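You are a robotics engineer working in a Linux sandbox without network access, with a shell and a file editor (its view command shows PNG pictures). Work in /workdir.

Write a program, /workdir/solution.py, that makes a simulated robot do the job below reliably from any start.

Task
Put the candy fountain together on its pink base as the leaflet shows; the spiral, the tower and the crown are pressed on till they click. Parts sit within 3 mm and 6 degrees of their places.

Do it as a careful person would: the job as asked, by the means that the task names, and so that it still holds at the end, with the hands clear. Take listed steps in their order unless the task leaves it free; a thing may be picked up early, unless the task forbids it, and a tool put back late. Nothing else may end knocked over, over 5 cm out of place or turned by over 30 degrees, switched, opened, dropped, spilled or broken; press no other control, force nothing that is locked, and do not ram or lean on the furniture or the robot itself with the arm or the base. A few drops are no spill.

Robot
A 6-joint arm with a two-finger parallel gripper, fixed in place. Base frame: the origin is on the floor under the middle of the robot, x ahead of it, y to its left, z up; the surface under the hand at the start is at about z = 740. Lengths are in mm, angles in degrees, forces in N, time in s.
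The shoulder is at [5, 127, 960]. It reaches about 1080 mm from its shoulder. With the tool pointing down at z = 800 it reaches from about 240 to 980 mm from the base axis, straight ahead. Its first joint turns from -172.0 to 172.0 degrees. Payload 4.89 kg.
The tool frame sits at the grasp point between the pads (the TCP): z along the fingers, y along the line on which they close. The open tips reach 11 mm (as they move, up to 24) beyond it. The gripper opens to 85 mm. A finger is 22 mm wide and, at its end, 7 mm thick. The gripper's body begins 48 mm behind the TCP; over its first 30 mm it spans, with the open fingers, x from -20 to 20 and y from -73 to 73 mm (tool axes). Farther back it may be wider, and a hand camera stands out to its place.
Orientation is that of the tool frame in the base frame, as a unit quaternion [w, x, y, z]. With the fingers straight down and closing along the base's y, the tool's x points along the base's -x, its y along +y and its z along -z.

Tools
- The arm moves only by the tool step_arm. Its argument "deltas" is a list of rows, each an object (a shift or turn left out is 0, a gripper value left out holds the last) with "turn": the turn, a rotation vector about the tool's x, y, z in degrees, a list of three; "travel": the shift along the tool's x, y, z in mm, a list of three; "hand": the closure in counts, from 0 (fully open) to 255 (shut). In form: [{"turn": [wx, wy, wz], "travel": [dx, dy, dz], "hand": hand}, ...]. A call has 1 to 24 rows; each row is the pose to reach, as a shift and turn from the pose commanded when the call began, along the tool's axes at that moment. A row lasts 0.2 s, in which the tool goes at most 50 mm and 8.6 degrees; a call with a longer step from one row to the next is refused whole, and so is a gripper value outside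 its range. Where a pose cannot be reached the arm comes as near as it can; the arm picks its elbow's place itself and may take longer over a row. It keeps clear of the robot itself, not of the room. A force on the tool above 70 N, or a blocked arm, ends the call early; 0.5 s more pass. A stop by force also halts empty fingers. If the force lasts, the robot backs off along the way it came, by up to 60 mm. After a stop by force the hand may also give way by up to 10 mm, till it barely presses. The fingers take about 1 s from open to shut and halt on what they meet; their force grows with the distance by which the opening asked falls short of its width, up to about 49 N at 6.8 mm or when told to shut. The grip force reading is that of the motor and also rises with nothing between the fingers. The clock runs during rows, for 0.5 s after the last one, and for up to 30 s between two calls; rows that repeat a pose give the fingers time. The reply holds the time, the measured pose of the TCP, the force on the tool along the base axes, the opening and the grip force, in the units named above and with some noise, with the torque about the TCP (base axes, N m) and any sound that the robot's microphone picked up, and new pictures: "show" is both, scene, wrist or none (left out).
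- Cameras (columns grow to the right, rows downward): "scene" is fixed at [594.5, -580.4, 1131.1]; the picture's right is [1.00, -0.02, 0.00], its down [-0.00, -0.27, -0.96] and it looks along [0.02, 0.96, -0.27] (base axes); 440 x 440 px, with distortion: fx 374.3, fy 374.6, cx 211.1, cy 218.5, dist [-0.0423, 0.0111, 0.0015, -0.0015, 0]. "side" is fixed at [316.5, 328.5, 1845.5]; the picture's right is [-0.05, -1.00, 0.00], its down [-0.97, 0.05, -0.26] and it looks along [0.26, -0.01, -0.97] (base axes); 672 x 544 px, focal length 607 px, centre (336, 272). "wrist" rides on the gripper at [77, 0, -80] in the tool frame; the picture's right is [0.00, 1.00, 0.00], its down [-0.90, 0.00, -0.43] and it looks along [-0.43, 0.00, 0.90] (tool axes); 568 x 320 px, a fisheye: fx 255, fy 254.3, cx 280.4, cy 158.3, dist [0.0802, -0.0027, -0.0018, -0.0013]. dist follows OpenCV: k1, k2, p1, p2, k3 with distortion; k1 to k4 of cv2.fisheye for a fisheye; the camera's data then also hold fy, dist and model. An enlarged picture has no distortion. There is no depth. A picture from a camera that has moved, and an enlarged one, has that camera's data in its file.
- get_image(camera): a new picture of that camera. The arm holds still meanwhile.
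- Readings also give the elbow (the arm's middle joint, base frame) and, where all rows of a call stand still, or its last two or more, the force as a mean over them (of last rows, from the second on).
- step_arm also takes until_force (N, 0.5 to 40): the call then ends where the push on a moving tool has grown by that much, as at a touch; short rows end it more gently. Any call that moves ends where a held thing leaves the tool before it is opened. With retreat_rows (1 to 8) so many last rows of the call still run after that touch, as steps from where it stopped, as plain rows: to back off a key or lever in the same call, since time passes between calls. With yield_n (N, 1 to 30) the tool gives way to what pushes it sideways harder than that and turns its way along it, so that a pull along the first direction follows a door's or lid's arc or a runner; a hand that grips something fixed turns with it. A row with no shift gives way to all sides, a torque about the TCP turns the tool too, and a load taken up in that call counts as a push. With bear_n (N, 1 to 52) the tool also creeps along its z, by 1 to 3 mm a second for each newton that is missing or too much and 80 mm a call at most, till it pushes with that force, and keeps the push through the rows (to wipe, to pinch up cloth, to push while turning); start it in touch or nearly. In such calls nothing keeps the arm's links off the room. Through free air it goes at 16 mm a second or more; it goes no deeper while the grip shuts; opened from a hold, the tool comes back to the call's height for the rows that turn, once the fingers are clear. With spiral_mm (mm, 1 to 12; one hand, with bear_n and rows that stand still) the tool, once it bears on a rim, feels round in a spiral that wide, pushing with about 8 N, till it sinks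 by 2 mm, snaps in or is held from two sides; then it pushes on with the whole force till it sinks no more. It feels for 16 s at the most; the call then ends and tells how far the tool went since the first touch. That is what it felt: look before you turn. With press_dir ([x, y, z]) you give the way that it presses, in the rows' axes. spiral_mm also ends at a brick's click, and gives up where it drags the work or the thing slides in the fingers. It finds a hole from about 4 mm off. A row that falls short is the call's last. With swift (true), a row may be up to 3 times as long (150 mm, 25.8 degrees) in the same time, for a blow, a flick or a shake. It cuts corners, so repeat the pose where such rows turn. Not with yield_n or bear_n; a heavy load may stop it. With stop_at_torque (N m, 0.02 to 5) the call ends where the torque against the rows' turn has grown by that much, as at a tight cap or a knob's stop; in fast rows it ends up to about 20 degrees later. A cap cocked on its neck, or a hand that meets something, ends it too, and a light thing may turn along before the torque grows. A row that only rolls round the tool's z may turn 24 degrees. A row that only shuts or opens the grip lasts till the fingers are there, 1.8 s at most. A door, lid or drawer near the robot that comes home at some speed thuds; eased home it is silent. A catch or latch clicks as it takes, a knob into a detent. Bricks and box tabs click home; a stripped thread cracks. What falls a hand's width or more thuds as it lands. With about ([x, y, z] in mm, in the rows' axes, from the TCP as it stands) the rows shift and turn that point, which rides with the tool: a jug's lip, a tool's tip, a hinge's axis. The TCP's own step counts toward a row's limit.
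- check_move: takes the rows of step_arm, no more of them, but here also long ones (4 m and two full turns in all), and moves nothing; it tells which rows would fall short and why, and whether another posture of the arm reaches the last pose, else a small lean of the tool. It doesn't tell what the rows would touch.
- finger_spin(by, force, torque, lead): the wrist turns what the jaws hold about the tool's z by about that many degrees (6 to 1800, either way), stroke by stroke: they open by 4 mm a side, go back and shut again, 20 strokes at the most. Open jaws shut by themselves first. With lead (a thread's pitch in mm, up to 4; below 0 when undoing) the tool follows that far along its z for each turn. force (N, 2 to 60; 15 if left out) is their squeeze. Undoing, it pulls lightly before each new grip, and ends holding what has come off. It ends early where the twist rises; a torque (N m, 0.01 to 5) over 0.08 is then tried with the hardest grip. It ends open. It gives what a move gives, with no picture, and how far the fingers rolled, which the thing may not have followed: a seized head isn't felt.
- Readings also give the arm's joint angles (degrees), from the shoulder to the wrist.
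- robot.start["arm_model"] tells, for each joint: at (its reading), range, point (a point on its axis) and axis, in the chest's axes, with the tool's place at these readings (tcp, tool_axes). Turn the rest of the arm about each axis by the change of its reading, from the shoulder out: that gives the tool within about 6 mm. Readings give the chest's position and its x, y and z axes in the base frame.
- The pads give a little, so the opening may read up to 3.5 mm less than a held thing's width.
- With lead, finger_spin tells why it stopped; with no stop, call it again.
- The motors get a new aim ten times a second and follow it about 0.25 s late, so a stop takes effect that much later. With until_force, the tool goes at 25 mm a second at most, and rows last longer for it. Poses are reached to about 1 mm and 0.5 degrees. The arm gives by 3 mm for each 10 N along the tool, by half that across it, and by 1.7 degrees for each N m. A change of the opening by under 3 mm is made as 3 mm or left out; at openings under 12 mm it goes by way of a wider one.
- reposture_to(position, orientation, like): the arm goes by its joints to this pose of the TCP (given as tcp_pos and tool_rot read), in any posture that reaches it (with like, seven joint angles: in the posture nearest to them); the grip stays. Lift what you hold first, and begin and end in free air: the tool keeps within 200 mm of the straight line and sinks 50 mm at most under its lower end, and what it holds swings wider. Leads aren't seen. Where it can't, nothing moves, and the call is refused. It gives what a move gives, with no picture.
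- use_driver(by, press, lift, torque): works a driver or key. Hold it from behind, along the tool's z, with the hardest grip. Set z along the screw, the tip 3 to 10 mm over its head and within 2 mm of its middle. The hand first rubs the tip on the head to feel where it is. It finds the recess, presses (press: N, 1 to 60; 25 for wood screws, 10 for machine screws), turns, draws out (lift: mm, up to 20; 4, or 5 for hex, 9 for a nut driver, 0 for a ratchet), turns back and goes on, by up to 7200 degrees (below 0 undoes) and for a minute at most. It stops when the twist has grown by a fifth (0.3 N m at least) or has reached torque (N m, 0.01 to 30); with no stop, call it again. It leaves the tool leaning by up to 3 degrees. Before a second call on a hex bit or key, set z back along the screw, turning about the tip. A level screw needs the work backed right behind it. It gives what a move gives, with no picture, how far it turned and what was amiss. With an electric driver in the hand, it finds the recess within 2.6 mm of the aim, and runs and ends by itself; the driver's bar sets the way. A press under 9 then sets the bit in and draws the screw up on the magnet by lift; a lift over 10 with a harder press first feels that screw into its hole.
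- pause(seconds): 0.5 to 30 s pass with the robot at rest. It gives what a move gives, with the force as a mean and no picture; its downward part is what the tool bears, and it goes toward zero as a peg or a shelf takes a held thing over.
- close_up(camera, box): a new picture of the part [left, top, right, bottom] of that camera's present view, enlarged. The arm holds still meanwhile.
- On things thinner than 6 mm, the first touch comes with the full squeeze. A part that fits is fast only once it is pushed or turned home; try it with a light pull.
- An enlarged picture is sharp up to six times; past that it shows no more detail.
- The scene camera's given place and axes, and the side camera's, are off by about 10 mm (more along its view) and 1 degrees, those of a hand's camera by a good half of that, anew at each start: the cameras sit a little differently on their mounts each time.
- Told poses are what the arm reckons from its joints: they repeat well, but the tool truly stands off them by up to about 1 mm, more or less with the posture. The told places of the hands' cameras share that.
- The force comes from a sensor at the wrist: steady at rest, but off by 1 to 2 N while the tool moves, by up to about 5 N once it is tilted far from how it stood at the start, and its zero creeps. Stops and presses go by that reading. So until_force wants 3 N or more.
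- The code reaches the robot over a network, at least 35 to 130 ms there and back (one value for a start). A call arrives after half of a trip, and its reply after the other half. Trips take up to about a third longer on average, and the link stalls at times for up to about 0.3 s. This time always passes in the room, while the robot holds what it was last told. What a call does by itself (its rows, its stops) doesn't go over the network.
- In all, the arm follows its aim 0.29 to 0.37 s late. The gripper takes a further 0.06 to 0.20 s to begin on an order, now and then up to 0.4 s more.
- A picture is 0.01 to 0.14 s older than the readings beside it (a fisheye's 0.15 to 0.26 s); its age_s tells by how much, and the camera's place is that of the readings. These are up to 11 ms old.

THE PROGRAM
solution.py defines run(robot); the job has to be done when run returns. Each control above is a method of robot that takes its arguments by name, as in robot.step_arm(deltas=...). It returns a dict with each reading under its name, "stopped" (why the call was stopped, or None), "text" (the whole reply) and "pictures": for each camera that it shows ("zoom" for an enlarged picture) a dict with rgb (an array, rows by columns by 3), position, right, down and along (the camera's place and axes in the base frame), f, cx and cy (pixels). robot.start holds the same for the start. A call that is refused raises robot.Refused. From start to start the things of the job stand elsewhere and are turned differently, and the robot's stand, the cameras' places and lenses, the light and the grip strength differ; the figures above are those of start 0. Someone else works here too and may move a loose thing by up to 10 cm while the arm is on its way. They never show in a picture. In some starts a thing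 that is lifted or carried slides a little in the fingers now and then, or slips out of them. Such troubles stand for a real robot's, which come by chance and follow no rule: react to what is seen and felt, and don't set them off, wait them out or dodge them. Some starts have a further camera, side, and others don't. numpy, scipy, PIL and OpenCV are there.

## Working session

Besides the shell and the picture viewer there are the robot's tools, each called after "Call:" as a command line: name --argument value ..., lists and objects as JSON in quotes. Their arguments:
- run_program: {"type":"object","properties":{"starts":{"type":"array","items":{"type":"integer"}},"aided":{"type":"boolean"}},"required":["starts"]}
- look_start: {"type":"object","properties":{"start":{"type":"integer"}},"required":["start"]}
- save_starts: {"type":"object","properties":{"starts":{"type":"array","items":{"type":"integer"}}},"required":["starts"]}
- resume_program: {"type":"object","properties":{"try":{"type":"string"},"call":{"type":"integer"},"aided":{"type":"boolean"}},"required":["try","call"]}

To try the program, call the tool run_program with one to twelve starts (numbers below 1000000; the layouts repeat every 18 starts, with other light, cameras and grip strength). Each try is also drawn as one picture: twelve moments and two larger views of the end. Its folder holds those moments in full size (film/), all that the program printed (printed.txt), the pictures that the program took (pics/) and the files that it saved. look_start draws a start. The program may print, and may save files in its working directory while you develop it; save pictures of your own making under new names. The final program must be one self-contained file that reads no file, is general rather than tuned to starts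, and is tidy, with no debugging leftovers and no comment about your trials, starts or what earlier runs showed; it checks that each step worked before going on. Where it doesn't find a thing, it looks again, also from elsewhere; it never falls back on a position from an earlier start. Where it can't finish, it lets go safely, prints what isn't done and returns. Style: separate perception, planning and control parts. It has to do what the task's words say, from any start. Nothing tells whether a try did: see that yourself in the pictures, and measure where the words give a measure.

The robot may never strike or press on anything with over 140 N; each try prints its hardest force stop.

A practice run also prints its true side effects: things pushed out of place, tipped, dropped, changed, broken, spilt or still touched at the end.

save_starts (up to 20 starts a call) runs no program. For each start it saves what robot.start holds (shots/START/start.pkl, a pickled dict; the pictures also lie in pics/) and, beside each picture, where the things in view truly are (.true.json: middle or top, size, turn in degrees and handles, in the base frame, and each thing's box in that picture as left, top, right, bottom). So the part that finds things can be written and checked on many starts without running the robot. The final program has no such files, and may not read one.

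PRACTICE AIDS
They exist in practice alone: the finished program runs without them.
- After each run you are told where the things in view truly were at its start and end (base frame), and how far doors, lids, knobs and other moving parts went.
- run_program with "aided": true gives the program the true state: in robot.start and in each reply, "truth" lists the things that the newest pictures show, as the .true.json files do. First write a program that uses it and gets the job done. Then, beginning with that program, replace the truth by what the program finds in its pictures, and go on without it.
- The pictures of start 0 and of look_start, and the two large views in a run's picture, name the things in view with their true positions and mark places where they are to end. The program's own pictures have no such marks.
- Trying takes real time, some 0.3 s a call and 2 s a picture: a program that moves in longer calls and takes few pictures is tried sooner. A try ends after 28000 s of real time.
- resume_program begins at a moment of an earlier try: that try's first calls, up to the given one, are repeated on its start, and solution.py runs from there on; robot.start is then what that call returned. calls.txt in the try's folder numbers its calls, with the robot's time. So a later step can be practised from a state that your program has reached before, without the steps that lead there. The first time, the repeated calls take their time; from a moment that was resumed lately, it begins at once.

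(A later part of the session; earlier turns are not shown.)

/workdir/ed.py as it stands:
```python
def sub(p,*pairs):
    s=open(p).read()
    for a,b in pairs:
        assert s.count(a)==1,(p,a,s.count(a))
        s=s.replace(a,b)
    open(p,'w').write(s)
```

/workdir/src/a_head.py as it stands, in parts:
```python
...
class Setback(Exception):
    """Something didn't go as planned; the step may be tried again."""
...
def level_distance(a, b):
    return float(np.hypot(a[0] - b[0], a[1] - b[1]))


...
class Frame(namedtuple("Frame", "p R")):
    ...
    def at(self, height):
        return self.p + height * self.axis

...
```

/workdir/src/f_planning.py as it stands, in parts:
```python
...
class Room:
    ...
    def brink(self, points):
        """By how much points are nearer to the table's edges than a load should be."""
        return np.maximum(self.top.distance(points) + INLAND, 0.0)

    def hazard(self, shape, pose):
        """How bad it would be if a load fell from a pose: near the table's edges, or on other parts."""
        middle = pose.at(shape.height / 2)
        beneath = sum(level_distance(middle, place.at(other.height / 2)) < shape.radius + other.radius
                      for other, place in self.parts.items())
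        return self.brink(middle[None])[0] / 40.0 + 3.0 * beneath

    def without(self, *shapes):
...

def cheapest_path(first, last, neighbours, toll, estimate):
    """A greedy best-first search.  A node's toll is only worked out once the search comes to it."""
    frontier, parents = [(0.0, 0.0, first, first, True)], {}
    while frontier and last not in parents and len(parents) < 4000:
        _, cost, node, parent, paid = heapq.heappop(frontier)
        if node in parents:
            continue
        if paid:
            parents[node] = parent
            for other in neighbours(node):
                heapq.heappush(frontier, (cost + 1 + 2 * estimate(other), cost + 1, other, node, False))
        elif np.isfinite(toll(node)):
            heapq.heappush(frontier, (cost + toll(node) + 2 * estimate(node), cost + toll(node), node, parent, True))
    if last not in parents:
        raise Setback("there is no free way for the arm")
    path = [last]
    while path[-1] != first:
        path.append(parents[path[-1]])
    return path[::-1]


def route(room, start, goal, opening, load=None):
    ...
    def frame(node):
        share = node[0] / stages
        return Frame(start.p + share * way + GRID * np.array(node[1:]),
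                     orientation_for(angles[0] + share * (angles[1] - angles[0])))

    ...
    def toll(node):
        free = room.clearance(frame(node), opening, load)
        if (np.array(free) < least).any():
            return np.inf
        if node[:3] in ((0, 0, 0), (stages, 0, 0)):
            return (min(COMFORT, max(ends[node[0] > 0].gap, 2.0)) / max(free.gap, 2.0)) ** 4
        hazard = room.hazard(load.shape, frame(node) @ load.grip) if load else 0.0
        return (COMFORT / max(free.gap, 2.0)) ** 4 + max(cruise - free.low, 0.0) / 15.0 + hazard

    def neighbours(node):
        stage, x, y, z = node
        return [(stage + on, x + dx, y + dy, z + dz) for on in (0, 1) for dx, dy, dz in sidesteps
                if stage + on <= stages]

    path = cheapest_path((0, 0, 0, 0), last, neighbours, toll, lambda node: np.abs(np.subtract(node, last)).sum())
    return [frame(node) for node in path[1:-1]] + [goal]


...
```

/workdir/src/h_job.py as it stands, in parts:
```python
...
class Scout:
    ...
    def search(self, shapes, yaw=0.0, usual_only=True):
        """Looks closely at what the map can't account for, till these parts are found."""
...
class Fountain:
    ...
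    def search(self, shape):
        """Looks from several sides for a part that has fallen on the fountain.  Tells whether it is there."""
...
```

Call:
run_program --starts '[234,241,243,244,245,246,249,250]' --aided true

```text
start 234: the program ran to its end; ended at 1105 s after 556 calls; force stops 0; side effects: none; picture: runs/029_start234/film.png
truly, at the start (base frame, mm): fountain base middle [583.0, 382.0, 787.0], turned -45.0 degrees; fountain basin middle [480.0, 559.0, 758.0], turned 36.0 degrees; spindle seal middle [411.0, 379.0, 744.0], turned 42.0 degrees; large tier middle [745.0, 261.0, 756.0], turned -36.0 degrees; medium tier middle [672.0, 109.0, 754.0], turned -77.0 degrees; small tier middle [840.0, 120.0, 753.0], turned 133.0 degrees; spiral guide middle [853.0, 309.0, 748.0], turned -9.0 degrees; spiral feeder middle [278.0, 519.0, 808.0], turned -27.0 degrees; fountain tower middle [445.0, 789.0, 765.0], turned 75.0 degrees; fountain crown middle [936.0, 165.0, 756.0], turned -4.0 degrees
truly, at the end (base frame, mm): fountain base middle [583.0, 382.0, 787.0], turned -45.0 degrees; fountain basin middle [586.0, 384.0, 810.0], turned 4.0 degrees; spindle seal middle [586.0, 384.0, 813.0], turned 62.0 degrees; large tier middle [759.0, 370.0, 756.0], turned 44.0 degrees; medium tier middle [672.0, 109.0, 754.0], turned -77.0 degrees; small tier middle [840.0, 120.0, 753.0], turned 133.0 degrees; spiral guide middle [853.0, 309.0, 748.0], turned -9.0 degrees; spiral feeder middle [586.0, 385.0, 873.0], turned -69.0 degrees; fountain tower middle [586.0, 384.0, 859.0], turned -38.0 degrees; fountain crown middle [936.0, 165.0, 756.0], turned -4.0 degrees; drying peg middle [278.0, 519.0, 753.0], turned -27.0 degrees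; leaflet middle [745.0, 662.0, 873.0], turned -42.0 degrees
Basin: it slipped out of the fingers.
Seal: it slipped out of the fingers.
Spiral: it slipped out of the fingers.
Tower: it slipped out of the fingers.
Large tier: there is no free way for the arm.
Large tier: there is no free way for the arm.
Large tier: there is no free way for the arm.
Large tier: the fingers didn't close on it.
Large tier: there is no free way for the arm.
Large tier: there is no free way for the arm.
Large tier: there is no free way for the arm.
Large tier: there is no free way for the arm.
Large tier: there is no free way for the arm.
Large tier: there is no free way for the arm.
Large tier: there is no free way for the arm.
Large tier: there is no free way for the arm.
Large tier: there is no free way for the arm.
Large tier: there is no free way for the arm.
Large tier: there is no free way for the arm.
Large tier: there is no free way for the arm.
Not done, and not on the fountain: large tier, medium tier, small tier, guide, crown

start 241: the program ran to its end; ended at 397 s after 196 calls; force stops 0; side effects: none; picture: runs/029_start241/film.png
truly, at the start (base frame, mm): fountain base middle [355.0, 479.0, 787.0], turned 46.0 degrees; fountain basin middle [474.0, 615.0, 758.0], turned 135.0 degrees; spindle seal middle [490.0, 395.0, 744.0], turned 131.0 degrees; large tier middle [620.0, 469.0, 756.0], turned -94.0 degrees; medium tier middle [725.0, 279.0, 754.0], turned 172.0 degrees; small tier middle [814.0, 383.0, 753.0], turned 62.0 degrees; spiral guide middle [790.0, 181.0, 748.0], turned 116.0 degrees; spiral feeder middle [231.0, 611.0, 808.0], turned -75.0 degrees; fountain tower middle [399.0, 770.0, 765.0], turned 119.0 degrees; fountain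 crown middle [907.0, 208.0, 756.0], turned -90.0 degrees
truly, at the end (base frame, mm): fountain base middle [355.0, 475.0, 787.0], turned 49.0 degrees; fountain basin middle [352.0, 477.0, 810.0], turned 139.0 degrees; spindle seal middle [372.0, 484.0, 800.0], turned -79.0 degrees; large tier middle [620.0, 469.0, 756.0], turned -94.0 degrees; medium tier middle [725.0, 279.0, 754.0], turned 172.0 degrees; small tier middle [814.0, 383.0, 753.0], turned 62.0 degrees; spiral guide middle [790.0, 181.0, 748.0], turned 116.0 degrees; spiral feeder middle [231.0, 611.0, 808.0], turned -75.0 degrees; fountain tower middle [399.0, 770.0, 765.0], turned 119.0 degrees; fountain crown middle [907.0, 208.0, 756.0], turned -90.0 degrees; drying peg middle [231.0, 611.0, 753.0], turned -75.0 degrees
Basin: it slipped out of the fingers.
Seal: it slipped out of the fingers.
Seal: there is no place to set the seal down.
Seal: there is no place to set the seal down.
Seal: there is no place to set the seal down.
Seal: there is no place to set the seal down.
Seal: there is no place to set the seal down.
Seal: there is no place to set the seal down.
Seal: there is no place to set the seal down.
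Seal: there is no place to set the seal down.
Seal: there is no place to set the seal down.
Seal: there is no place to set the seal down.
Seal: there is no place to set the seal down.
Seal: there is no place to set the seal down.
Seal: there is no place to set the seal down.
Seal: there is no place to set the seal down.
Not done, and not on the fountain: seal, spiral, tower, large tier, medium tier, small tier, guide, crown

start 243: the program ran to its end; ended at 1223 s after 602 calls; force stops 0; side effects: none; picture: runs/029_start243/film.png
truly, at the start (base frame, mm): fountain base middle [589.0, 372.0, 787.0], turned -43.0 degrees; fountain basin middle [429.0, 497.0, 758.0], turned 45.0 degrees; spindle seal middle [238.0, 511.0, 744.0], turned 171.0 degrees; large tier middle [737.0, 289.0, 756.0], turned -132.0 degrees; medium tier middle [613.0, 173.0, 754.0], turned 167.0 degrees; small tier middle [860.0, 119.0, 753.0], turned -20.0 degrees; spiral guide middle [729.0, 129.0, 748.0], turned 110.0 degrees; spiral feeder middle [299.0, 609.0, 808.0], turned -39.0 degrees; fountain tower middle [399.0, 699.0, 765.0], turned 143.0 degrees; fountain crown middle [697.0, 28.0, 756.0], turned -55.0 degrees; drying peg middle [299.0, 609.0, 753.0], turned -39.0 degrees
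truly, at the end (base frame, mm): fountain base middle [589.0, 372.0, 787.0], turned -43.0 degrees; fountain basin middle [591.0, 375.0, 810.0], turned 41.0 degrees; spindle seal middle [592.0, 375.0, 813.0], turned 137.0 degrees; large tier middle [591.0, 375.0, 841.0], turned -120.0 degrees; medium tier middle [700.0, 250.0, 754.0], turned 176.0 degrees; small tier middle [860.0, 119.0, 753.0], turned -20.0 degrees; spiral guide middle [729.0, 129.0, 748.0], turned 110.0 degrees; spiral feeder middle [591.0, 375.0, 873.0], turned 53.0 degrees; fountain tower middle [591.0, 375.0, 859.0], turned 144.0 degrees; fountain crown middle [697.0, 28.0, 756.0], turned -55.0 degrees; leaflet middle [804.0, 513.0, 873.0], turned -48.0 degrees; drying peg middle [299.0, 609.0, 753.0], turned -39.0 degrees
Basin: it slipped out of the fingers.
Seal: it slipped out of the fingers.
Spiral: it slipped out of the fingers.
Tower: it slipped out of the fingers.
Large tier: it slipped out of the fingers.
Medium tier: it slipped out of the fingers.
Medium tier: there is no free way for the arm.
Medium tier: there is no free way for the arm.
Medium tier: there is no free way for the arm.
Medium tier: there is no free way for the arm.
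Medium tier: there is no free way for the arm.
Medium tier: there is no free way for the arm.
Medium tier: there is no free way for the arm.
Medium tier: there is no free way for the arm.
Medium tier: there is no free way for the arm.
Medium tier: there is no free way for the arm.
Medium tier: there is no free way for the arm.
Medium tier: there is no free way for the arm.
Medium tier: there is no free way for the arm.
Medium tier: there is no free way for the arm.
Medium tier: there is no free way for the arm.
Not done, and not on the fountain: medium tier, small tier, guide, crown

start 244: the program ran to its end; ended at 1298 s after 635 calls; force stops 0; side effects: none; picture: runs/029_start244/film.png
truly, at the start (base frame, mm): fountain base middle [487.0, 451.0, 787.0], turned -135.0 degrees; fountain basin middle [343.0, 312.0, 758.0], turned -152.0 degrees; spindle seal middle [298.0, 635.0, 744.0], turned 145.0 degrees; large tier middle [648.0, 300.0, 756.0], turned 58.0 degrees; medium tier middle [712.0, 147.0, 754.0], turned 66.0 degrees; small tier middle [479.0, 202.0, 753.0], turned 95.0 degrees; spiral guide middle [611.0, 97.0, 748.0], turned 54.0 degrees; spiral feeder middle [268.0, 459.0, 808.0], turned -32.0 degrees; fountain tower middle [444.0, 749.0, 765.0], turned -142.0 degrees; fountain crown middle [670.0, -5.0, 756.0], turned 130.0 degrees; drying peg middle [268.0, 459.0, 753.0], turned -32.0 degrees
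truly, at the end (base frame, mm): fountain base middle [487.0, 451.0, 787.0], turned -135.0 degrees; fountain basin middle [490.0, 449.0, 810.0], turned -138.0 degrees; spindle seal middle [490.0, 449.0, 813.0], turned -36.0 degrees; large tier middle [578.0, 318.0, 756.0], turned -138.0 degrees; medium tier middle [712.0, 147.0, 754.0], turned 66.0 degrees; small tier middle [479.0, 202.0, 753.0], turned 95.0 degrees; spiral guide middle [611.0, 97.0, 748.0], turned 54.0 degrees; spiral feeder middle [490.0, 448.0, 873.0], turned 83.0 degrees; fountain tower middle [490.0, 449.0, 859.0], turned -98.0 degrees; fountain crown middle [670.0, -5.0, 756.0], turned 130.0 degrees; leaflet middle [726.0, 563.0, 873.0], turned -45.0 degrees; drying peg middle [268.0, 459.0, 753.0], turned -32.0 degrees
Basin: it slipped out of the fingers.
Seal: it slipped out of the fingers.
Seal: it slipped out of the fingers.
Seal: it wasn't found.
Seal: it wasn't found.
Spiral: it slipped out of the fingers.
Tower: it slipped out of the fingers.
Large tier: it slipped out of the fingers.
Large tier: there is no free way for the arm.
Large tier: there is no free way for the arm.
Large tier: it slipped out of the fingers.
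Large tier: there is no free way for the arm.
Large tier: the fingers didn't close on it.
Large tier: there is no free way for the arm.
Large tier: there is no free way for the arm.
Large tier: there is no free way for the arm.
Large tier: there is no free way for the arm.
Large tier: there is no free way for the arm.
Large tier: there is no free way for the arm.
Large tier: it slipped out of the fingers.
Large tier: there is no free way for the arm.
Large tier: there is no free way for the arm.
Large tier: it slipped out of the fingers.
Not done, and not on the fountain: large tier, medium tier, small tier, guide, crown

start 245: the program ran to its end; ended at 1256 s after 634 calls; force stops 0; side effects: none; picture: runs/029_start245/film.png
truly, at the start (base frame, mm): fountain base middle [574.0, 507.0, 787.0], turned -47.0 degrees; fountain basin middle [380.0, 584.0, 758.0], turned -165.0 degrees; spindle seal middle [229.0, 641.0, 744.0], turned 126.0 degrees; large tier middle [791.0, 431.0, 756.0], turned -29.0 degrees; medium tier middle [649.0, 358.0, 754.0], turned -36.0 degrees; small tier middle [803.0, 152.0, 753.0], turned -155.0 degrees; spiral guide middle [486.0, 401.0, 748.0], turned 58.0 degrees; spiral feeder middle [311.0, 743.0, 808.0], turned -44.0 degrees; fountain tower middle [315.0, 861.0, 765.0], turned 39.0 degrees; fountain crown middle [876.0, 295.0, 756.0], turned -56.0 degrees
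truly, at the end (base frame, mm): fountain base middle [574.0, 507.0, 787.0], turned -47.0 degrees; fountain basin middle [577.0, 510.0, 810.0], turned -119.0 degrees; spindle seal middle [578.0, 510.0, 813.0], turned 96.0 degrees; large tier middle [578.0, 510.0, 841.0], turned -30.0 degrees; medium tier middle [700.0, 370.0, 754.0], turned -164.0 degrees; small tier middle [803.0, 152.0, 753.0], turned -155.0 degrees; spiral guide middle [486.0, 401.0, 748.0], turned 58.0 degrees; spiral feeder middle [577.0, 510.0, 873.0], turned -67.0 degrees; fountain tower middle [577.0, 510.0, 859.0], turned -156.0 degrees; fountain crown middle [876.0, 295.0, 756.0], turned -56.0 degrees; leaflet middle [749.0, 784.0, 873.0], turned -44.0 degrees; drying peg middle [311.0, 743.0, 753.0], turned -44.0 degrees
Basin: it slipped out of the fingers.
Basin: it is no longer where it was.
Seal: it slipped out of the fingers.
Spiral: it slipped out of the fingers.
Tower: it slipped out of the fingers.
Tower: it slipped out of the fingers.
Large tier: it slipped out of the fingers.
Medium tier: there is no free way for the arm.
Medium tier: there is no free way for the arm.
Medium tier: there is no free way for the arm.
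Medium tier: there is no free way for the arm.
Medium tier: there is no free way for the arm.
Medium tier: there is no free way for the arm.
Medium tier: there is no free way for the arm.
Medium tier: there is no free way for the arm.
Medium tier: there is no free way for the arm.
Medium tier: there is no free way for the arm.
Medium tier: there is no free way for the arm.
Medium tier: there is no free way for the arm.
Medium tier: there is no free way for the arm.
Medium tier: there is no free way for the arm.
Medium tier: there is no free way for the arm.
Medium tier: there is no free way for the arm.
Not done, and not on the fountain: medium tier, small tier, guide, crown

start 246: the program ran to its end; ended at 1366 s after 661 calls; force stops 0; side effects: none; picture: runs/029_start246/film.png
truly, at the start (base frame, mm): fountain base middle [589.0, 385.0, 787.0], turned -149.0 degrees; fountain basin middle [481.0, 570.0, 758.0], turned -40.0 degrees; spindle seal middle [520.0, 252.0, 744.0], turned -53.0 degrees; large tier middle [764.0, 290.0, 756.0], turned -53.0 degrees; medium tier middle [654.0, 212.0, 754.0], turned -44.0 degrees; small tier middle [795.0, 86.0, 753.0], turned 160.0 degrees; spiral guide middle [699.0, 112.0, 748.0], turned -122.0 degrees; spiral feeder middle [389.0, 674.0, 808.0], turned -26.0 degrees; fountain tower middle [323.0, 449.0, 765.0], turned 111.0 degrees; fountain crown middle [860.0, 172.0, 756.0], turned 129.0 degrees; drying peg middle [389.0, 674.0, 753.0], turned -26.0 degrees
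truly, at the end (base frame, mm): fountain base middle [589.0, 385.0, 787.0], turned -149.0 degrees; fountain basin middle [591.0, 381.0, 810.0], turned -75.0 degrees; spindle seal middle [591.0, 381.0, 813.0], turned 177.0 degrees; large tier middle [590.0, 380.0, 841.0], turned -18.0 degrees; medium tier middle [670.0, 250.0, 754.0], turned 83.0 degrees; small tier middle [795.0, 86.0, 753.0], turned 160.0 degrees; spiral guide middle [699.0, 112.0, 748.0], turned -122.0 degrees; spiral feeder middle [591.0, 381.0, 873.0], turned -116.0 degrees; fountain tower middle [591.0, 381.0, 859.0], turned -29.0 degrees; fountain crown middle [860.0, 172.0, 756.0], turned 129.0 degrees; leaflet middle [851.0, 535.0, 873.0], turned -56.0 degrees; drying peg middle [389.0, 674.0, 753.0], turned -26.0 degrees
Basin: it slipped out of the fingers.
Seal: it slipped out of the fingers.
Spiral: it slipped out of the fingers.
Spiral: it slipped out of the fingers.
Large tier: there is no free way for the arm.
Large tier: it wasn't found.
Medium tier: it slipped out of the fingers.
Medium tier: there is no free way for the arm.
Medium tier: there is no free way for the arm.
Medium tier: it slipped out of the fingers.
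Medium tier: there is no free way for the arm.
Medium tier: there is no free way for the arm.
Medium tier: there is no free way for the arm.
Medium tier: there is no free way for the arm.
Medium tier: there is no free way for the arm.
Medium tier: there is no free way for the arm.
Medium tier: there is no free way for the arm.
Medium tier: it slipped out of the fingers.
Medium tier: there is no free way for the arm.
Medium tier: there is no free way for the arm.
Medium tier: there is no free way for the arm.
Medium tier: there is no free way for the arm.
Not done, and not on the fountain: medium tier, small tier, guide, crown

start 249: the program ran to its end; ended at 1091 s after 544 calls; force stops 0; side effects: none; picture: runs/029_start249/film.png
truly, at the start (base frame, mm): fountain base middle [552.0, 423.0, 787.0], turned -50.0 degrees; fountain basin middle [450.0, 602.0, 758.0], turned -51.0 degrees; spindle seal middle [445.0, 361.0, 744.0], turned 141.0 degrees; large tier middle [669.0, 298.0, 756.0], turned -20.0 degrees; medium tier middle [742.0, 51.0, 754.0], turned -58.0 degrees; small tier middle [511.0, 236.0, 753.0], turned -75.0 degrees; spiral guide middle [812.0, 200.0, 748.0], turned -77.0 degrees; spiral feeder middle [249.0, 589.0, 808.0], turned -42.0 degrees; fountain tower middle [345.0, 389.0, 765.0], turned -178.0 degrees; fountain crown middle [885.0, 312.0, 756.0], turned 87.0 degrees; drying peg middle [249.0, 589.0, 753.0], turned -42.0 degrees
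truly, at the end (base frame, mm): fountain base middle [552.0, 423.0, 787.0], turned -50.0 degrees; fountain basin middle [556.0, 425.0, 810.0], turned -67.0 degrees; spindle seal middle [555.0, 426.0, 813.0], turned 145.0 degrees; large tier middle [639.0, 281.0, 756.0], turned 176.0 degrees; medium tier middle [742.0, 51.0, 754.0], turned -58.0 degrees; small tier middle [511.0, 236.0, 753.0], turned -75.0 degrees; spiral guide middle [812.0, 200.0, 748.0], turned -77.0 degrees; spiral feeder middle [555.0, 426.0, 873.0], turned -78.0 degrees; fountain tower middle [556.0, 425.0, 859.0], turned 164.0 degrees; fountain crown middle [885.0, 312.0, 756.0], turned 87.0 degrees; leaflet middle [758.0, 653.0, 873.0], turned -46.0 degrees; drying peg middle [249.0, 589.0, 753.0], turned -42.0 degrees
Basin: it slipped out of the fingers.
Seal: it slipped out of the fingers.
Spiral: it slipped out of the fingers.
Tower: it slipped out of the fingers.
Large tier: there is no free way for the arm.
Large tier: there is no free way for the arm.
Large tier: there is no free way for the arm.
Large tier: there is no free way for the arm.
Large tier: there is no free way for the arm.
Large tier: there is no free way for the arm.
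Large tier: the fingers didn't close on it.
Large tier: there is no free way for the arm.
Large tier: there is no free way for the arm.
Large tier: there is no free way for the arm.
Large tier: there is no free way for the arm.
Large tier: there is no free way for the arm.
Large tier: there is no free way for the arm.
Large tier: there is no free way for the arm.
Large tier: there is no free way for the arm.
Large tier: there is no free way for the arm.
Not done, and not on the fountain: large tier, medium tier, small tier, guide, crown

start 250: the program ran to its end; ended at 1167 s after 589 calls; force stops 0; side effects: none; picture: runs/029_start250/film.png
truly, at the start (base frame, mm): fountain base middle [588.0, 618.0, 787.0], turned -21.0 degrees; fountain basin middle [397.0, 695.0, 758.0], turned -47.0 degrees; spindle seal middle [528.0, 491.0, 744.0], turned -42.0 degrees; large tier middle [728.0, 481.0, 756.0], turned -55.0 degrees; medium tier middle [611.0, 398.0, 754.0], turned -46.0 degrees; small tier middle [774.0, 273.0, 753.0], turned 82.0 degrees; spiral guide middle [584.0, 250.0, 748.0], turned -124.0 degrees; spiral feeder middle [249.0, 778.0, 808.0], turned -53.0 degrees; fountain tower middle [325.0, 563.0, 765.0], turned -54.0 degrees; fountain crown middle [515.0, 346.0, 756.0], turned -98.0 degrees
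truly, at the end (base frame, mm): fountain base middle [588.0, 618.0, 787.0], turned -21.0 degrees; fountain basin middle [590.0, 622.0, 810.0], turned -46.0 degrees; spindle seal middle [590.0, 622.0, 813.0], turned -37.0 degrees; large tier middle [590.0, 622.0, 841.0], turned -44.0 degrees; medium tier middle [610.0, 460.0, 754.0], turned -109.0 degrees; small tier middle [774.0, 273.0, 753.0], turned 82.0 degrees; spiral guide middle [584.0, 250.0, 748.0], turned -124.0 degrees; spiral feeder middle [590.0, 622.0, 873.0], turned -100.0 degrees; fountain tower middle [590.0, 622.0, 859.0], turned 88.0 degrees; fountain crown middle [515.0, 346.0, 756.0], turned -98.0 degrees; leaflet middle [813.0, 725.0, 873.0], turned -49.0 degrees; drying peg middle [249.0, 778.0, 753.0], turned -53.0 degrees
Basin: it slipped out of the fingers.
Seal: it slipped out of the fingers.
Spiral: it slipped out of the fingers.
Tower: it slipped out of the fingers.
Large tier: it slipped out of the fingers.
Medium tier: there is no free way for the arm.
Medium tier: it slipped out of the fingers.
Medium tier: there is no free way for the arm.
Medium tier: there is no free way for the arm.
Medium tier: there is no free way for the arm.
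Medium tier: there is no free way for the arm.
Medium tier: there is no free way for the arm.
Medium tier: there is no free way for the arm.
Medium tier: there is no free way for the arm.
Medium tier: there is no free way for the arm.
Medium tier: there is no free way for the arm.
Medium tier: there is no free way for the arm.
Medium tier: there is no free way for the arm.
Medium tier: there is no free way for the arm.
Medium tier: there is no free way for the arm.
Medium tier: there is no free way for the arm.
Not done, and not on the fountain: medium tier, small tier, guide, crown
```

```bash
cd /workdir && grep -n "do large" -A26 runs/029_start249/log.txt | cut -c1-170;  grep -n "do medium" -A22 runs/029_start243/log.txt | cut -c1-170
```

```text
189:[259   463s] do large tier
190-[259   463s] locate large tier
191-[261   466s]   v83 fit_resting large tier m=0.78 n=156 [669.4 298.7 740.1] tilt 0.3  err [0.3 0.7 0.2] tt 0
192-[261   466s] take large tier
193-[261   466s]   grasp w51 play6.0 re0 pitch 0 slant 0 gap 22.6 [669.2 298.7 784.9] 0.2s
194-[264   470s]   v84 fit_resting large tier m=0.76 n=154 [669.4 298.6 739.6] tilt 0.2  err [ 0.4  0.6 -0.3] tt 0
195-[266   476s]    arm 255 [669.1 298.4 784.3] F [ 0.1 -0.8  0.5] o 50.8 
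196-[267   477s]    arm 255 [669.1 298.4 784.3] F [-0.6 -0.6  1.2] o 50.8 
197-[268   479s] put_on large tier
198-[269   480s] !! SETBACK in put_on there is no free way for the arm
199-[269   480s] recover large tier
200-[269   480s] set_down large tier
201-[271   489s]   v85 fit_held large tier m=0.80 n=158 [670.  280.9 763.8] tilt 0.2 slid [0.4 0.4 0.1] 0.2deg err [ 1.   0.8 -0.1] tt 0
202-[272   493s]    arm {'until_force': 4.0} [669.5 280.1 784.3] F [-0.2 -0.3  1. ] o 50.8 stopped in row 14: TOUCH
203-[277   500s]   v86 group m=0.78 n=431 shift [-0.2  0.3 -0.5]
204-[277   500s] locate large tier
205-[279   503s]   v87 fit_resting large tier m=0.78 n=156 [670.1 280.1 740.2] tilt 0.4  err [1.  0.1 0.3] tt 0
206-[279   503s] take large tier
207-[279   503s]   grasp w51 play6.0 re0 pitch 0 slant 0 gap 34.8 [669.9 280.1 785. ] 0.2s
208-[282   506s]   v88 fit_resting large tier m=0.77 n=154 [669.9 280.5 739.9] tilt 0.3  err [0.9 0.5 0. ] tt 0
209-[284   513s]    arm 255 [669.6 280.4 785.3] F [-0.8 -0.4  0.3] o 50.8 
210-[285   514s]    arm 255 [669.7 280.4 785.3] F [-0.6 -0.1  0.4] o 50.8 
211-[286   516s] put_on large tier
212-[287   518s] !! SETBACK in put_on there is no free way for the arm
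213-[287   518s] recover large tier
214-[287   518s] set_down large tier
215-[289   529s]   v89 fit_held large tier m=0.80 n=157 [669.7 280.5 764.2] tilt 0.1 slid [0.  0.1 0.1] 0.1deg err [ 0.7  0.5 -0.7] tt 0
232:[316   599s] do medium tier
233-[316   599s] locate medium tier
234-[318   602s]   v97 fit_resting medium tier m=0.79 n=134 [612.4 173.5 740.3] tilt 0.2  err [-0.7  0.5  0.8] tt 0
235-[318   602s] take medium tier
236-[318   602s]   grasp w45 play6.0 re0 pitch 0 slant 0 gap 53.8 [612.2 173.4 782.4] 0.2s
237-[321   606s]   v98 fit_resting medium tier m=0.78 n=134 [612.7 173.3 739.9] tilt 0.1  err [-0.4  0.3  0.4] tt 0
238-[323   612s]    arm 255 [612.8 173.6 782.4] F [-0.6  0.7  0.4] o 44.6 
239-[324   613s]    arm 255 [612.8 173.6 782.4] F [-0.3  0.6  0.3] o 44.6 
240-[325   615s] put_on medium tier
241-[326   617s]   ## DROPPED medium tier row 1 [609.4 196.9 779.9]
242-[327   618s]    arm 255 [609.7 196.5 822.4] F [0.1 0.1 0.1] o 0.0 
243-[327   618s] !! SETBACK in put_on it slipped out of the fingers
244-[327   618s] recover medium tier
245-[328   620s]    arm 225 [609.7 196.5 822.4] F [-0.1 -0.2 -0.1] o 9.9 
246-[328   620s] locate medium tier
247-[331   623s]   v99 fit_resting medium tier m=0.19 n=134 [610.3 199.5 741. ] tilt 0.2  err [-1.6 18.5  1.5] tt 0
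248-[331   623s]   stands False colour 0.48 wood 0.68
249-[331   623s] scan [609.5 196.6 754.5]
250-[334   624s]   v101 fit_resting medium tier m=0.81 n=134 [611.2 181.  740.2] tilt 0.1  err [-0.8 -0.   0.7] tt 0
251-[334   624s] take medium tier
252-[334   624s]   grasp w45 play6.0 re0 pitch 0 slant 0 gap 46.2 [611.1 181.  782.3] 0.2s
253-[337   629s]   v102 fit_resting medium tier m=0.76 n=134 [611.4 181.  740.1] tilt 0.2  err [-0.6 -0.   0.6] tt 0
254-[339   635s]    arm 255 [611.5 181.8 781.9] F [-0.3  0.2 -0.1] o 44.9 
```

```bash
cd /workdir && python3 - <<'E'
from ed import sub
sub('src/f_planning.py',
('''    def hazard(self, shape, pose):
        """How bad it would be if a load fell from a pose: near the table's edges, or on other parts."""
        middle = pose.at(shape.height / 2)
        beneath = sum(level_distance(middle, place.at(other.height / 2)) < shape.radius + other.radius
                      for other, place in self.parts.items())
        return self.brink(middle[None])[0] / 40.0 + 3.0 * beneath
''','''    def beneath(self, shape, pose):
        """The parts that a load could fall on."""
        return {other for other, place in self.parts.items()
                if level_distance(pose.at(shape.height / 2), place.at(other.height / 2)) < shape.radius + other.radius}

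    def hazard(self, load, tool, goal):
        """How bad it would be if a load fell on its way to a goal: near the table's edges, or on other parts."""
        pose = tool @ load.grip
        needless = self.beneath(load.shape, pose) - self.beneath(load.shape, goal @ load.grip)
        return self.brink(pose.at(load.shape.height / 2)[None])[0] / 40.0 + 3.0 * bool(needless)
'''),
("room.hazard(load.shape, frame(node) @ load.grip) if load","room.hazard(load, frame(node), goal) if load"),
('''def cheapest_path(first, last, neighbours, toll, estimate):
    """A greedy best-first search.  A node's toll is only worked out once the search comes to it."""
    frontier, parents = [(0.0, 0.0, first, first, True)], {}
    while frontier and last not in parents and len(parents) < 4000:
        _, cost, node, parent, paid = heapq.heappop(frontier)
        if node in parents:
            continue
        if paid:
            parents[node] = parent
            for other in neighbours(node):
                heapq.heappush(frontier, (cost + 1 + 2 * estimate(other), cost + 1, other, node, False))
        elif np.isfinite(toll(node)):
            heapq.heappush(frontier, (cost + toll(node) + 2 * estimate(node), cost + toll(node), node, parent, True))
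    if last not in parents:
        raise Setback("there is no free way for the arm")
''','''def cheapest_path(first, last, neighbours, toll, greed):
    """A best-first search on a grid; it may give up.  A node's toll is worked out once the search comes to it."""
    frontier, parents = [(0.0, 0.0, first, first, True)], {}

    def push(node, parent, cost, paid):
        heapq.heappush(frontier, (cost + greed * np.abs(np.subtract(node, last)).sum(), cost, node, parent, paid))

    while frontier and last not in parents and len(parents) < 4000:
        _, cost, node, parent, paid = heapq.heappop(frontier)
        if node in parents:
            continue
        if paid:
            parents[node] = parent
            for other in neighbours(node):
                push(other, node, cost + 1, False)
        elif np.isfinite(toll(node)):
            push(node, parent, cost + toll(node), True)
    if last not in parents:
        return None
'''),
('''    path = cheapest_path((0, 0, 0, 0), last, neighbours, toll, lambda node: np.abs(np.subtract(node, last)).sum())
    return [frame(node) for node in path[1:-1]] + [goal]
''','''    for greed in (2, 10, 100):
        if path := cheapest_path((0, 0, 0, 0), last, neighbours, toll, greed):
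            return [frame(node) for node in path[1:-1]] + [goal]
    raise Setback("there is no free way for the arm")
'''))
E
grep -n "DROPPED seal" -A28 runs/029_start241/log.txt | cut -c1-170 | grep -v "recover\|locate"; echo;  grep -n "DROPPED seal" -A75 runs/029_start244/log.txt | cut -c1-170 | grep -v "recover\|locate\|scan\|look_over\|   arm"
```

```text
78:[128   252s]   ## DROPPED seal row 19 [374.6 475.2 871.8]
79-[129   253s]    arm 207 [374.7 475.3 897.5] F [ 0.8 -0.3  0.7] o 16.0 
80-[129   253s] !! SETBACK in put_on it slipped out of the fingers
82-[130   253s]   v54 fit_held seal m=0.18 n=42 [374.6 474.9 871.8] tilt 0.3 slid [ 0.2 -0.2  0. ] 0.1deg err [ -2.4 -16.1  76.3] tt 180
83-[132   256s] inspect seal
84-[135   260s]   v55 group m=0.87 n=194 shift [ 0.2  0.6 -0.3]
85-[136   260s]   v56 fit_seated seal m=0.34 n=51 [351.  481.5 807.3] tilt 0.4 off along -0.75 across 0.76 z 0.00 err [-26.   -9.4  11.8] tt 180
86-[137   260s]   v57 fit_threaded seal m=0.54 n=56 [348.7 478.6 807. ] tilt 7.3 off along -5.03 across 1.02 z -0.33 err [-28.6 -12.9  11.4] tt 180
88-[139   262s]   v58 fit_resting seal m=0.00 n=0 [378.4 482.4 742. ] tilt 0.0  err [  1.4  -8.6 -53.5] tt 180
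89-[139   262s]   stands False colour 0.00 wood 0.00
90-[139   262s] scan [374.6 475.2 876.3]
91-[141   264s] look_over
92-[147   275s] scan [1085.  -40.  740.]
93-[149   279s] scan [1095.   50.  740.]
94-[151   282s] scan [1055. -125.  740.]
95-[153   286s] scan [1000.    0.  740.]
96-[155   290s] scan [1190.  -20.  740.]
97-[157   294s] scan [680. 955. 740.]
98-[160   306s] scan [750. 830. 740.]
99-[162   312s] scan [720. 665. 740.]
100-[164   316s] searched ['seal'] missing ['seal']
101-[171   337s]   v71 fallen seal m=0.87 n=152 [376.5 490.5 803.9] tilt 179.7 err [-0.5 -0.5 -0.6] tt 180 5s
102-[171   337s] take seal
103-[171   337s]   grasp w20 play6.0 re2 pitch 135 slant 45 gap 2.5 [367.2 482.6 821.3] 1.0s
104-[176   359s]    arm 207 [365.4 484.1 821.8] F [-5.6  4.7  2.5] o 20.5 
105-[177   360s]    arm 207 [365.4 484.1 821.8] F [-5.8  5.1  2.3] o 20.5 
106-[179   363s] set_down seal

76:[115   197s]   ## DROPPED seal row 10 [417.6 531.9 876.5]
78-[116   198s] !! SETBACK in put_on it slipped out of the fingers
80-[117   198s]   v50 fit_held seal m=0.15 n=42 [418.4 532.1 876.5] tilt 0.1 slid [-0.  -0.   0.1] 0.1deg err [ 14.5  -6.9 137. ] tt 0
82-[121   204s]   v51 fit_resting seal m=0.13 n=65 [421.7 531.2 741.2] tilt 0.0  err [17.7 -7.8  1.7] tt 0
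83-[121   204s]   stands False colour 0.00 wood 0.80
85-[124   205s]   v53 fit_resting seal m=0.94 n=65 [403.8 540.3 740.5] tilt 0.1  err [-0.2  1.3  1. ] tt 0
86-[124   205s] take seal
87-[124   205s]   grasp w20 play6.0 re0 pitch 0 slant 0 gap 22.3 [403.8 540.3 766.4] 0.2s
88-[127   213s]   v54 fit_resting seal m=0.93 n=52 [403.4 540.4 740.5] tilt 0.0  err [-0.6  1.4  1. ] tt 0
91-[131   222s] put_on seal
92-[132   223s]   route 10 nodes 2.0s min ease/gap/low [54.7 12.3 65.3] to [490.3 449.4 873.7]
94-[133   227s] !! SETBACK in put_on it slipped out of the fingers
96-[134   227s]   v55 fit_held seal m=0.07 n=42 [418.7 524.5 864.3] tilt 0.4 slid [-0.   0.  -0.2] 0.1deg err [-42.3 -10.5 118.8] tt 90
98-[135   229s]   route 6 nodes 0.0s min ease/gap/low [ 54.5  14.1 102. ] to [408.8 509.3 866.7]
99-[138   234s]   v56 fit_resting seal m=0.06 n=65 [426.6 520.9 741.4] tilt 0.0  err [-37.4 -16.1  -4.1] tt 90
100-[138   234s]   stands False colour 0.00 wood 1.00
102-[141   235s]   v58 fit_resting seal m=0.51 n=15 [466.  535.1 750.6] tilt 90.1  err [-1.1  1.5  0.6] tt 90
103-[141   235s]   stands False colour 0.88 wood 1.00
113-[165   293s] searched ['seal'] missing ['seal']
114-[172   312s]   v70 fallen seal None 4s
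116-[173   317s] inspect seal
117-[175   322s]   v73 group m=0.81 n=205 shift [-0.  0.  0.]
118-[176   322s]   v74 fit_seated seal m=0.30 n=54 [489.5 449.1 808.5] tilt 0.1 off along -0.22 across 0.33 z -0.00 err [ 25.5 -87.9  63. ] tt 90
119-[177   322s]   v75 fit_threaded seal m=0.52 n=55 [486.5 446.  808.8] tilt 5.2 off along -4.90 across 0.58 z 0.25 err [ 22.2 -91.2  63.3] tt 90
130-[201   372s] searched ['seal'] missing ['seal']
131-[208   394s]   v87 fallen seal None 4s
133-[209   399s] inspect seal
134-[211   405s]   v90 group m=0.80 n=205 shift [ 0.1 -0.1  0.1]
135-[212   405s]   v91 fit_seated seal m=0.30 n=53 [489.5 449.1 808.6] tilt 0.1 off along -0.19 across 0.44 z -0.00 err [ 25.5 -87.9  63.1] tt 90
136-[213   405s]   v92 fit_threaded seal m=0.52 n=56 [486.6 445.9 808.8] tilt 4.9 off along -4.92 across 0.51 z 0.16 err [ 22.3 -91.4  63.3] tt 90
140-[222   420s]   v97 fit_resting seal m=0.93 n=39 [466.1 533.8 750.8] tilt 89.2  err [-0.5  0.5  0.9] tt 90
141-[222   420s] searched ['seal'] missing []
142-[222   420s] take seal
143-[222   420s]   grasp w20 play6.0 re1 pitch 45 slant 46 gap 4.0 [457.5 548.5 771. ] 0.0s
144-[225   428s]   v98 fit_resting seal m=0.90 n=52 [466.  533.8 750.6] tilt 90.1  err [-0.5  0.5  0.5] tt 90
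147-[229   439s] set_down seal
148-[232   452s]   v99 fit_held seal m=0.99 n=21 [339.4 519.8 765.5] tilt 0.7 slid [-0.2  0.   0.1] 0.4deg err [-0.6  0.8  1. ] tt 179
151-[239   469s]   v100 fit_resting seal m=0.95 n=65 [340.7 519.2 740.5] tilt 0.1  err [-0.3  1.2  1. ] tt 180
```

```bash
cd /workdir && grep -n "do large" -A60 runs/029_start246/log.txt | cut -c1-170 | grep -v "recover\|locate\|scan \|look_over\|   arm" | head -34; echo; for s in 249 234; do grep -n -B7 "didn't close" runs/029_start$s/log.txt | cut -c1-170; done; grep -n -B4 "SETBACK.*slipped" runs/029_start244/log.txt | tail -12 | cut -c1-200
```

```text
225:[316   570s] do large tier
227-[318   573s]   v97 fit_resting large tier m=0.73 n=154 [764.7 290.1 739.6] tilt 0.1  err [ 0.6  0.1 -0.3] tt 0
228-[318   573s] take large tier
229-[318   573s]   grasp w51 play6.0 re0 pitch 0 slant 0 gap 54.2 [764.6 290.1 784.4] 0.2s
230-[321   576s]   v98 fit_resting large tier m=0.70 n=154 [764.7 290.  739.3] tilt 0.1  err [ 0.7 -0.1 -0.6] tt 0
233-[325   585s] put_on large tier
234-[326   586s] !! SETBACK in put_on there is no free way for the arm
236-[326   586s] set_down large tier
237-[328   596s]   v99 fit_held large tier m=0.79 n=163 [759.4 309.6 763.9] tilt 0.1 slid [-0.2 -0.2 -0.1] 0.2deg err [ 0.4 -0.4 -1. ] tt 0
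239-[334   607s]   v100 group m=0.71 n=428 shift [ 0.1  0.3 -0.2]
241-[336   610s]   v101 fit_resting large tier m=0.73 n=156 [760.4 310.  739.5] tilt 0.1  err [ 0.4 -0.  -0.4] tt 0
242-[336   610s] take large tier
243-[336   610s]   grasp w51 play6.0 re0 pitch 0 slant 0 gap 41.3 [760.4 310.  784.3] 0.2s
244-[339   614s]   v102 fit_resting large tier m=0.71 n=154 [760.5 309.7 739.3] tilt 0.1  err [ 0.5 -0.3 -0.6] tt 0
247-[343   622s] put_on large tier
248-[344   624s]   route 14 nodes 8.7s min ease/gap/low [55.1 26.9 64.5] to [590.8 380.8 985.5]
249-[347   641s]   v103 fit_held large tier m=0.77 n=164 [590.7 380.5 939.6] tilt 0.4 slid [ 0.  -0.2  0.4] 0.1deg err [ 0.6 -0.5 -1.3] tt 0
250-[348   641s]   v104 group m=0.88 n=99 shift [ 0.2 -0.4 -0.3]
251-[348   641s]   goal [590.9 380.6 869.6] tilt 0.35
254-[352   654s] inspect large tier
255-[355   657s]   v105 group m=0.77 n=318 shift [0.3 0.1 0.4]
256-[356   657s]   v106 fit_seated large tier m=0.58 n=122 [590.6 380.4 824.5] tilt 0.3 off along -0.66 across 0.27 z 0.00 err [ 0.6  0.4 -0.4] tt 0
257-[357   657s]   v107 fit_threaded large tier m=0.41 n=57 [598.7 386.3 823. ] tilt 6.1 off along 7.65 across 0.02 z -1.57 err [ 7.4  5.2 -2. ] tt 0
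259-[359   659s]   v108 fit_resting large tier m=0.00 n=0 [598.8 384.  742.1] tilt 0.0  err [  8.8   4.  -82.8] tt 0
260-[359   659s]   stands False colour 0.00 wood 0.00
271-[384   702s] searched ['large tier'] missing ['large tier']
272-[391   720s]   v121 fallen large tier m=0.21 n=405 [593.4 383.1 845.4] tilt 5.5 err [ 2.4  1.9 20.4] tt 0 22s
274-[392   739s] inspect large tier
275-[394   744s]   v124 group m=0.62 n=428 shift [ 0.1 -0.2 -0.2]
276-[395   744s]   v125 fit_seated large tier m=0.59 n=122 [590.7 380.2 824.3] tilt 0.3 off along -0.65 across 0.29 z 0.00 err [ 0.7  0.3 -0.6] tt 0
277-[395   744s] do medium tier
279-[397   747s]   v126 fit_resting medium tier m=0.73 n=134 [653.7 212.5 739.5] tilt 0.1  err [-0.3  0.5 -0. ] tt 0
280-[397   747s] take medium tier
281-[397   747s]   grasp w45 play6.0 re0 pitch 0 slant 0 gap 29.0 [653.7 212.5 781.6] 0.2s

275-[369   699s]   v107 fit_resting large tier m=0.78 n=156 [670.2 280.  740.1] tilt 0.3  err [1.2 0.9 0.2] tt 0
276-[369   699s] take large tier
277-[369   699s]   grasp w51 play6.0 re0 pitch 0 slant 0 gap 34.6 [670.  279.9 784.9] 0.2s
278-[372   703s]   v108 fit_resting large tier m=0.76 n=154 [669.7 279.9 739.7] tilt 0.3  err [ 0.6  0.8 -0.2] tt 0
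279-[373   707s]   ~truth moved large tier [669.0, 279.0, 756.0] -> [650.0, 217.0, 756.0] 0
280-[374   709s]    arm 255 [669.4 279.9 784.8] F [-0.5 -1.   0.5] o 0.0 
281-[375   710s]    arm 255 [669.4 279.9 784.8] F [-0.2 -0.8  0.6] o 0.0 
282:[377   714s] !! SETBACK in take the fingers didn't close on it
240-[328   607s]   v99 fit_resting large tier m=0.78 n=156 [730.1 279.6 740.2] tilt 0.1  err [ 1.1 -0.4  0.3] tt 0
241-[328   607s] take large tier
242-[328   607s]   grasp w51 play6.0 re0 pitch 0 slant 0 gap 41.4 [730.  279.6 785.1] 0.2s
243-[331   611s]   v100 fit_resting large tier m=0.77 n=154 [730.4 279.5 740. ] tilt 0.1  err [ 1.4 -0.5  0.1] tt 0
244-[332   615s]   ~truth moved large tier [729.0, 280.0, 756.0] -> [784.0, 358.0, 756.0] 0
245-[333   616s]    arm 255 [730.7 279.7 784.9] F [-0.5  0.   0.2] o 0.0 
246-[334   618s]    arm 255 [730.7 279.7 784.9] F [-0.5  0.7  0.3] o 0.0 
247:[336   622s] !! SETBACK in take the fingers didn't close on it
433-[584  1180s] recover large tier
434-[584  1180s] set_down large tier
435-[586  1192s]   v178 fit_held large tier m=0.84 n=167 [579.5 310.6 765.5] tilt 0.1 slid [0.2 0.2 0.3] 0.2deg err [ 0.5  0.6 -0.4] tt 0
436-[587  1194s]    arm {'until_force': 4.0} [579.7 310.3 795.1] F [0.9 1.  1.4] o 39.9 stopped in row 5: the held thing left the tool; the commanded pose is now the measured one
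437:[587  1194s] !! SETBACK in set_down it slipped out of the fingers
438:[587  1194s] !! SETBACK in recover it slipped out of the fingers
--
472-[630  1287s]   v188 fit_resting large tier m=0.78 n=154 [580.1 310.9 740.4] tilt 0.2  err [0.  0.9 0.5] tt 0
473-[632  1293s]    arm 255 [579.8 311.  785.6] F [0.3 0.4 0.5] o 51.3 
474-[633  1294s]    arm 255 [579.8 310.9 785.6] F [0.  0.9 1.9] o 51.3 
475-[634  1296s]    arm  [579.8 310.5 824.7] F [0.4 0.7 0.7] o 26.4 stopped in row 6: the held thing left the tool; the commanded pose is now the measured one
476:[634  1296s] !! SETBACK in take it slipped out of the fingers
```

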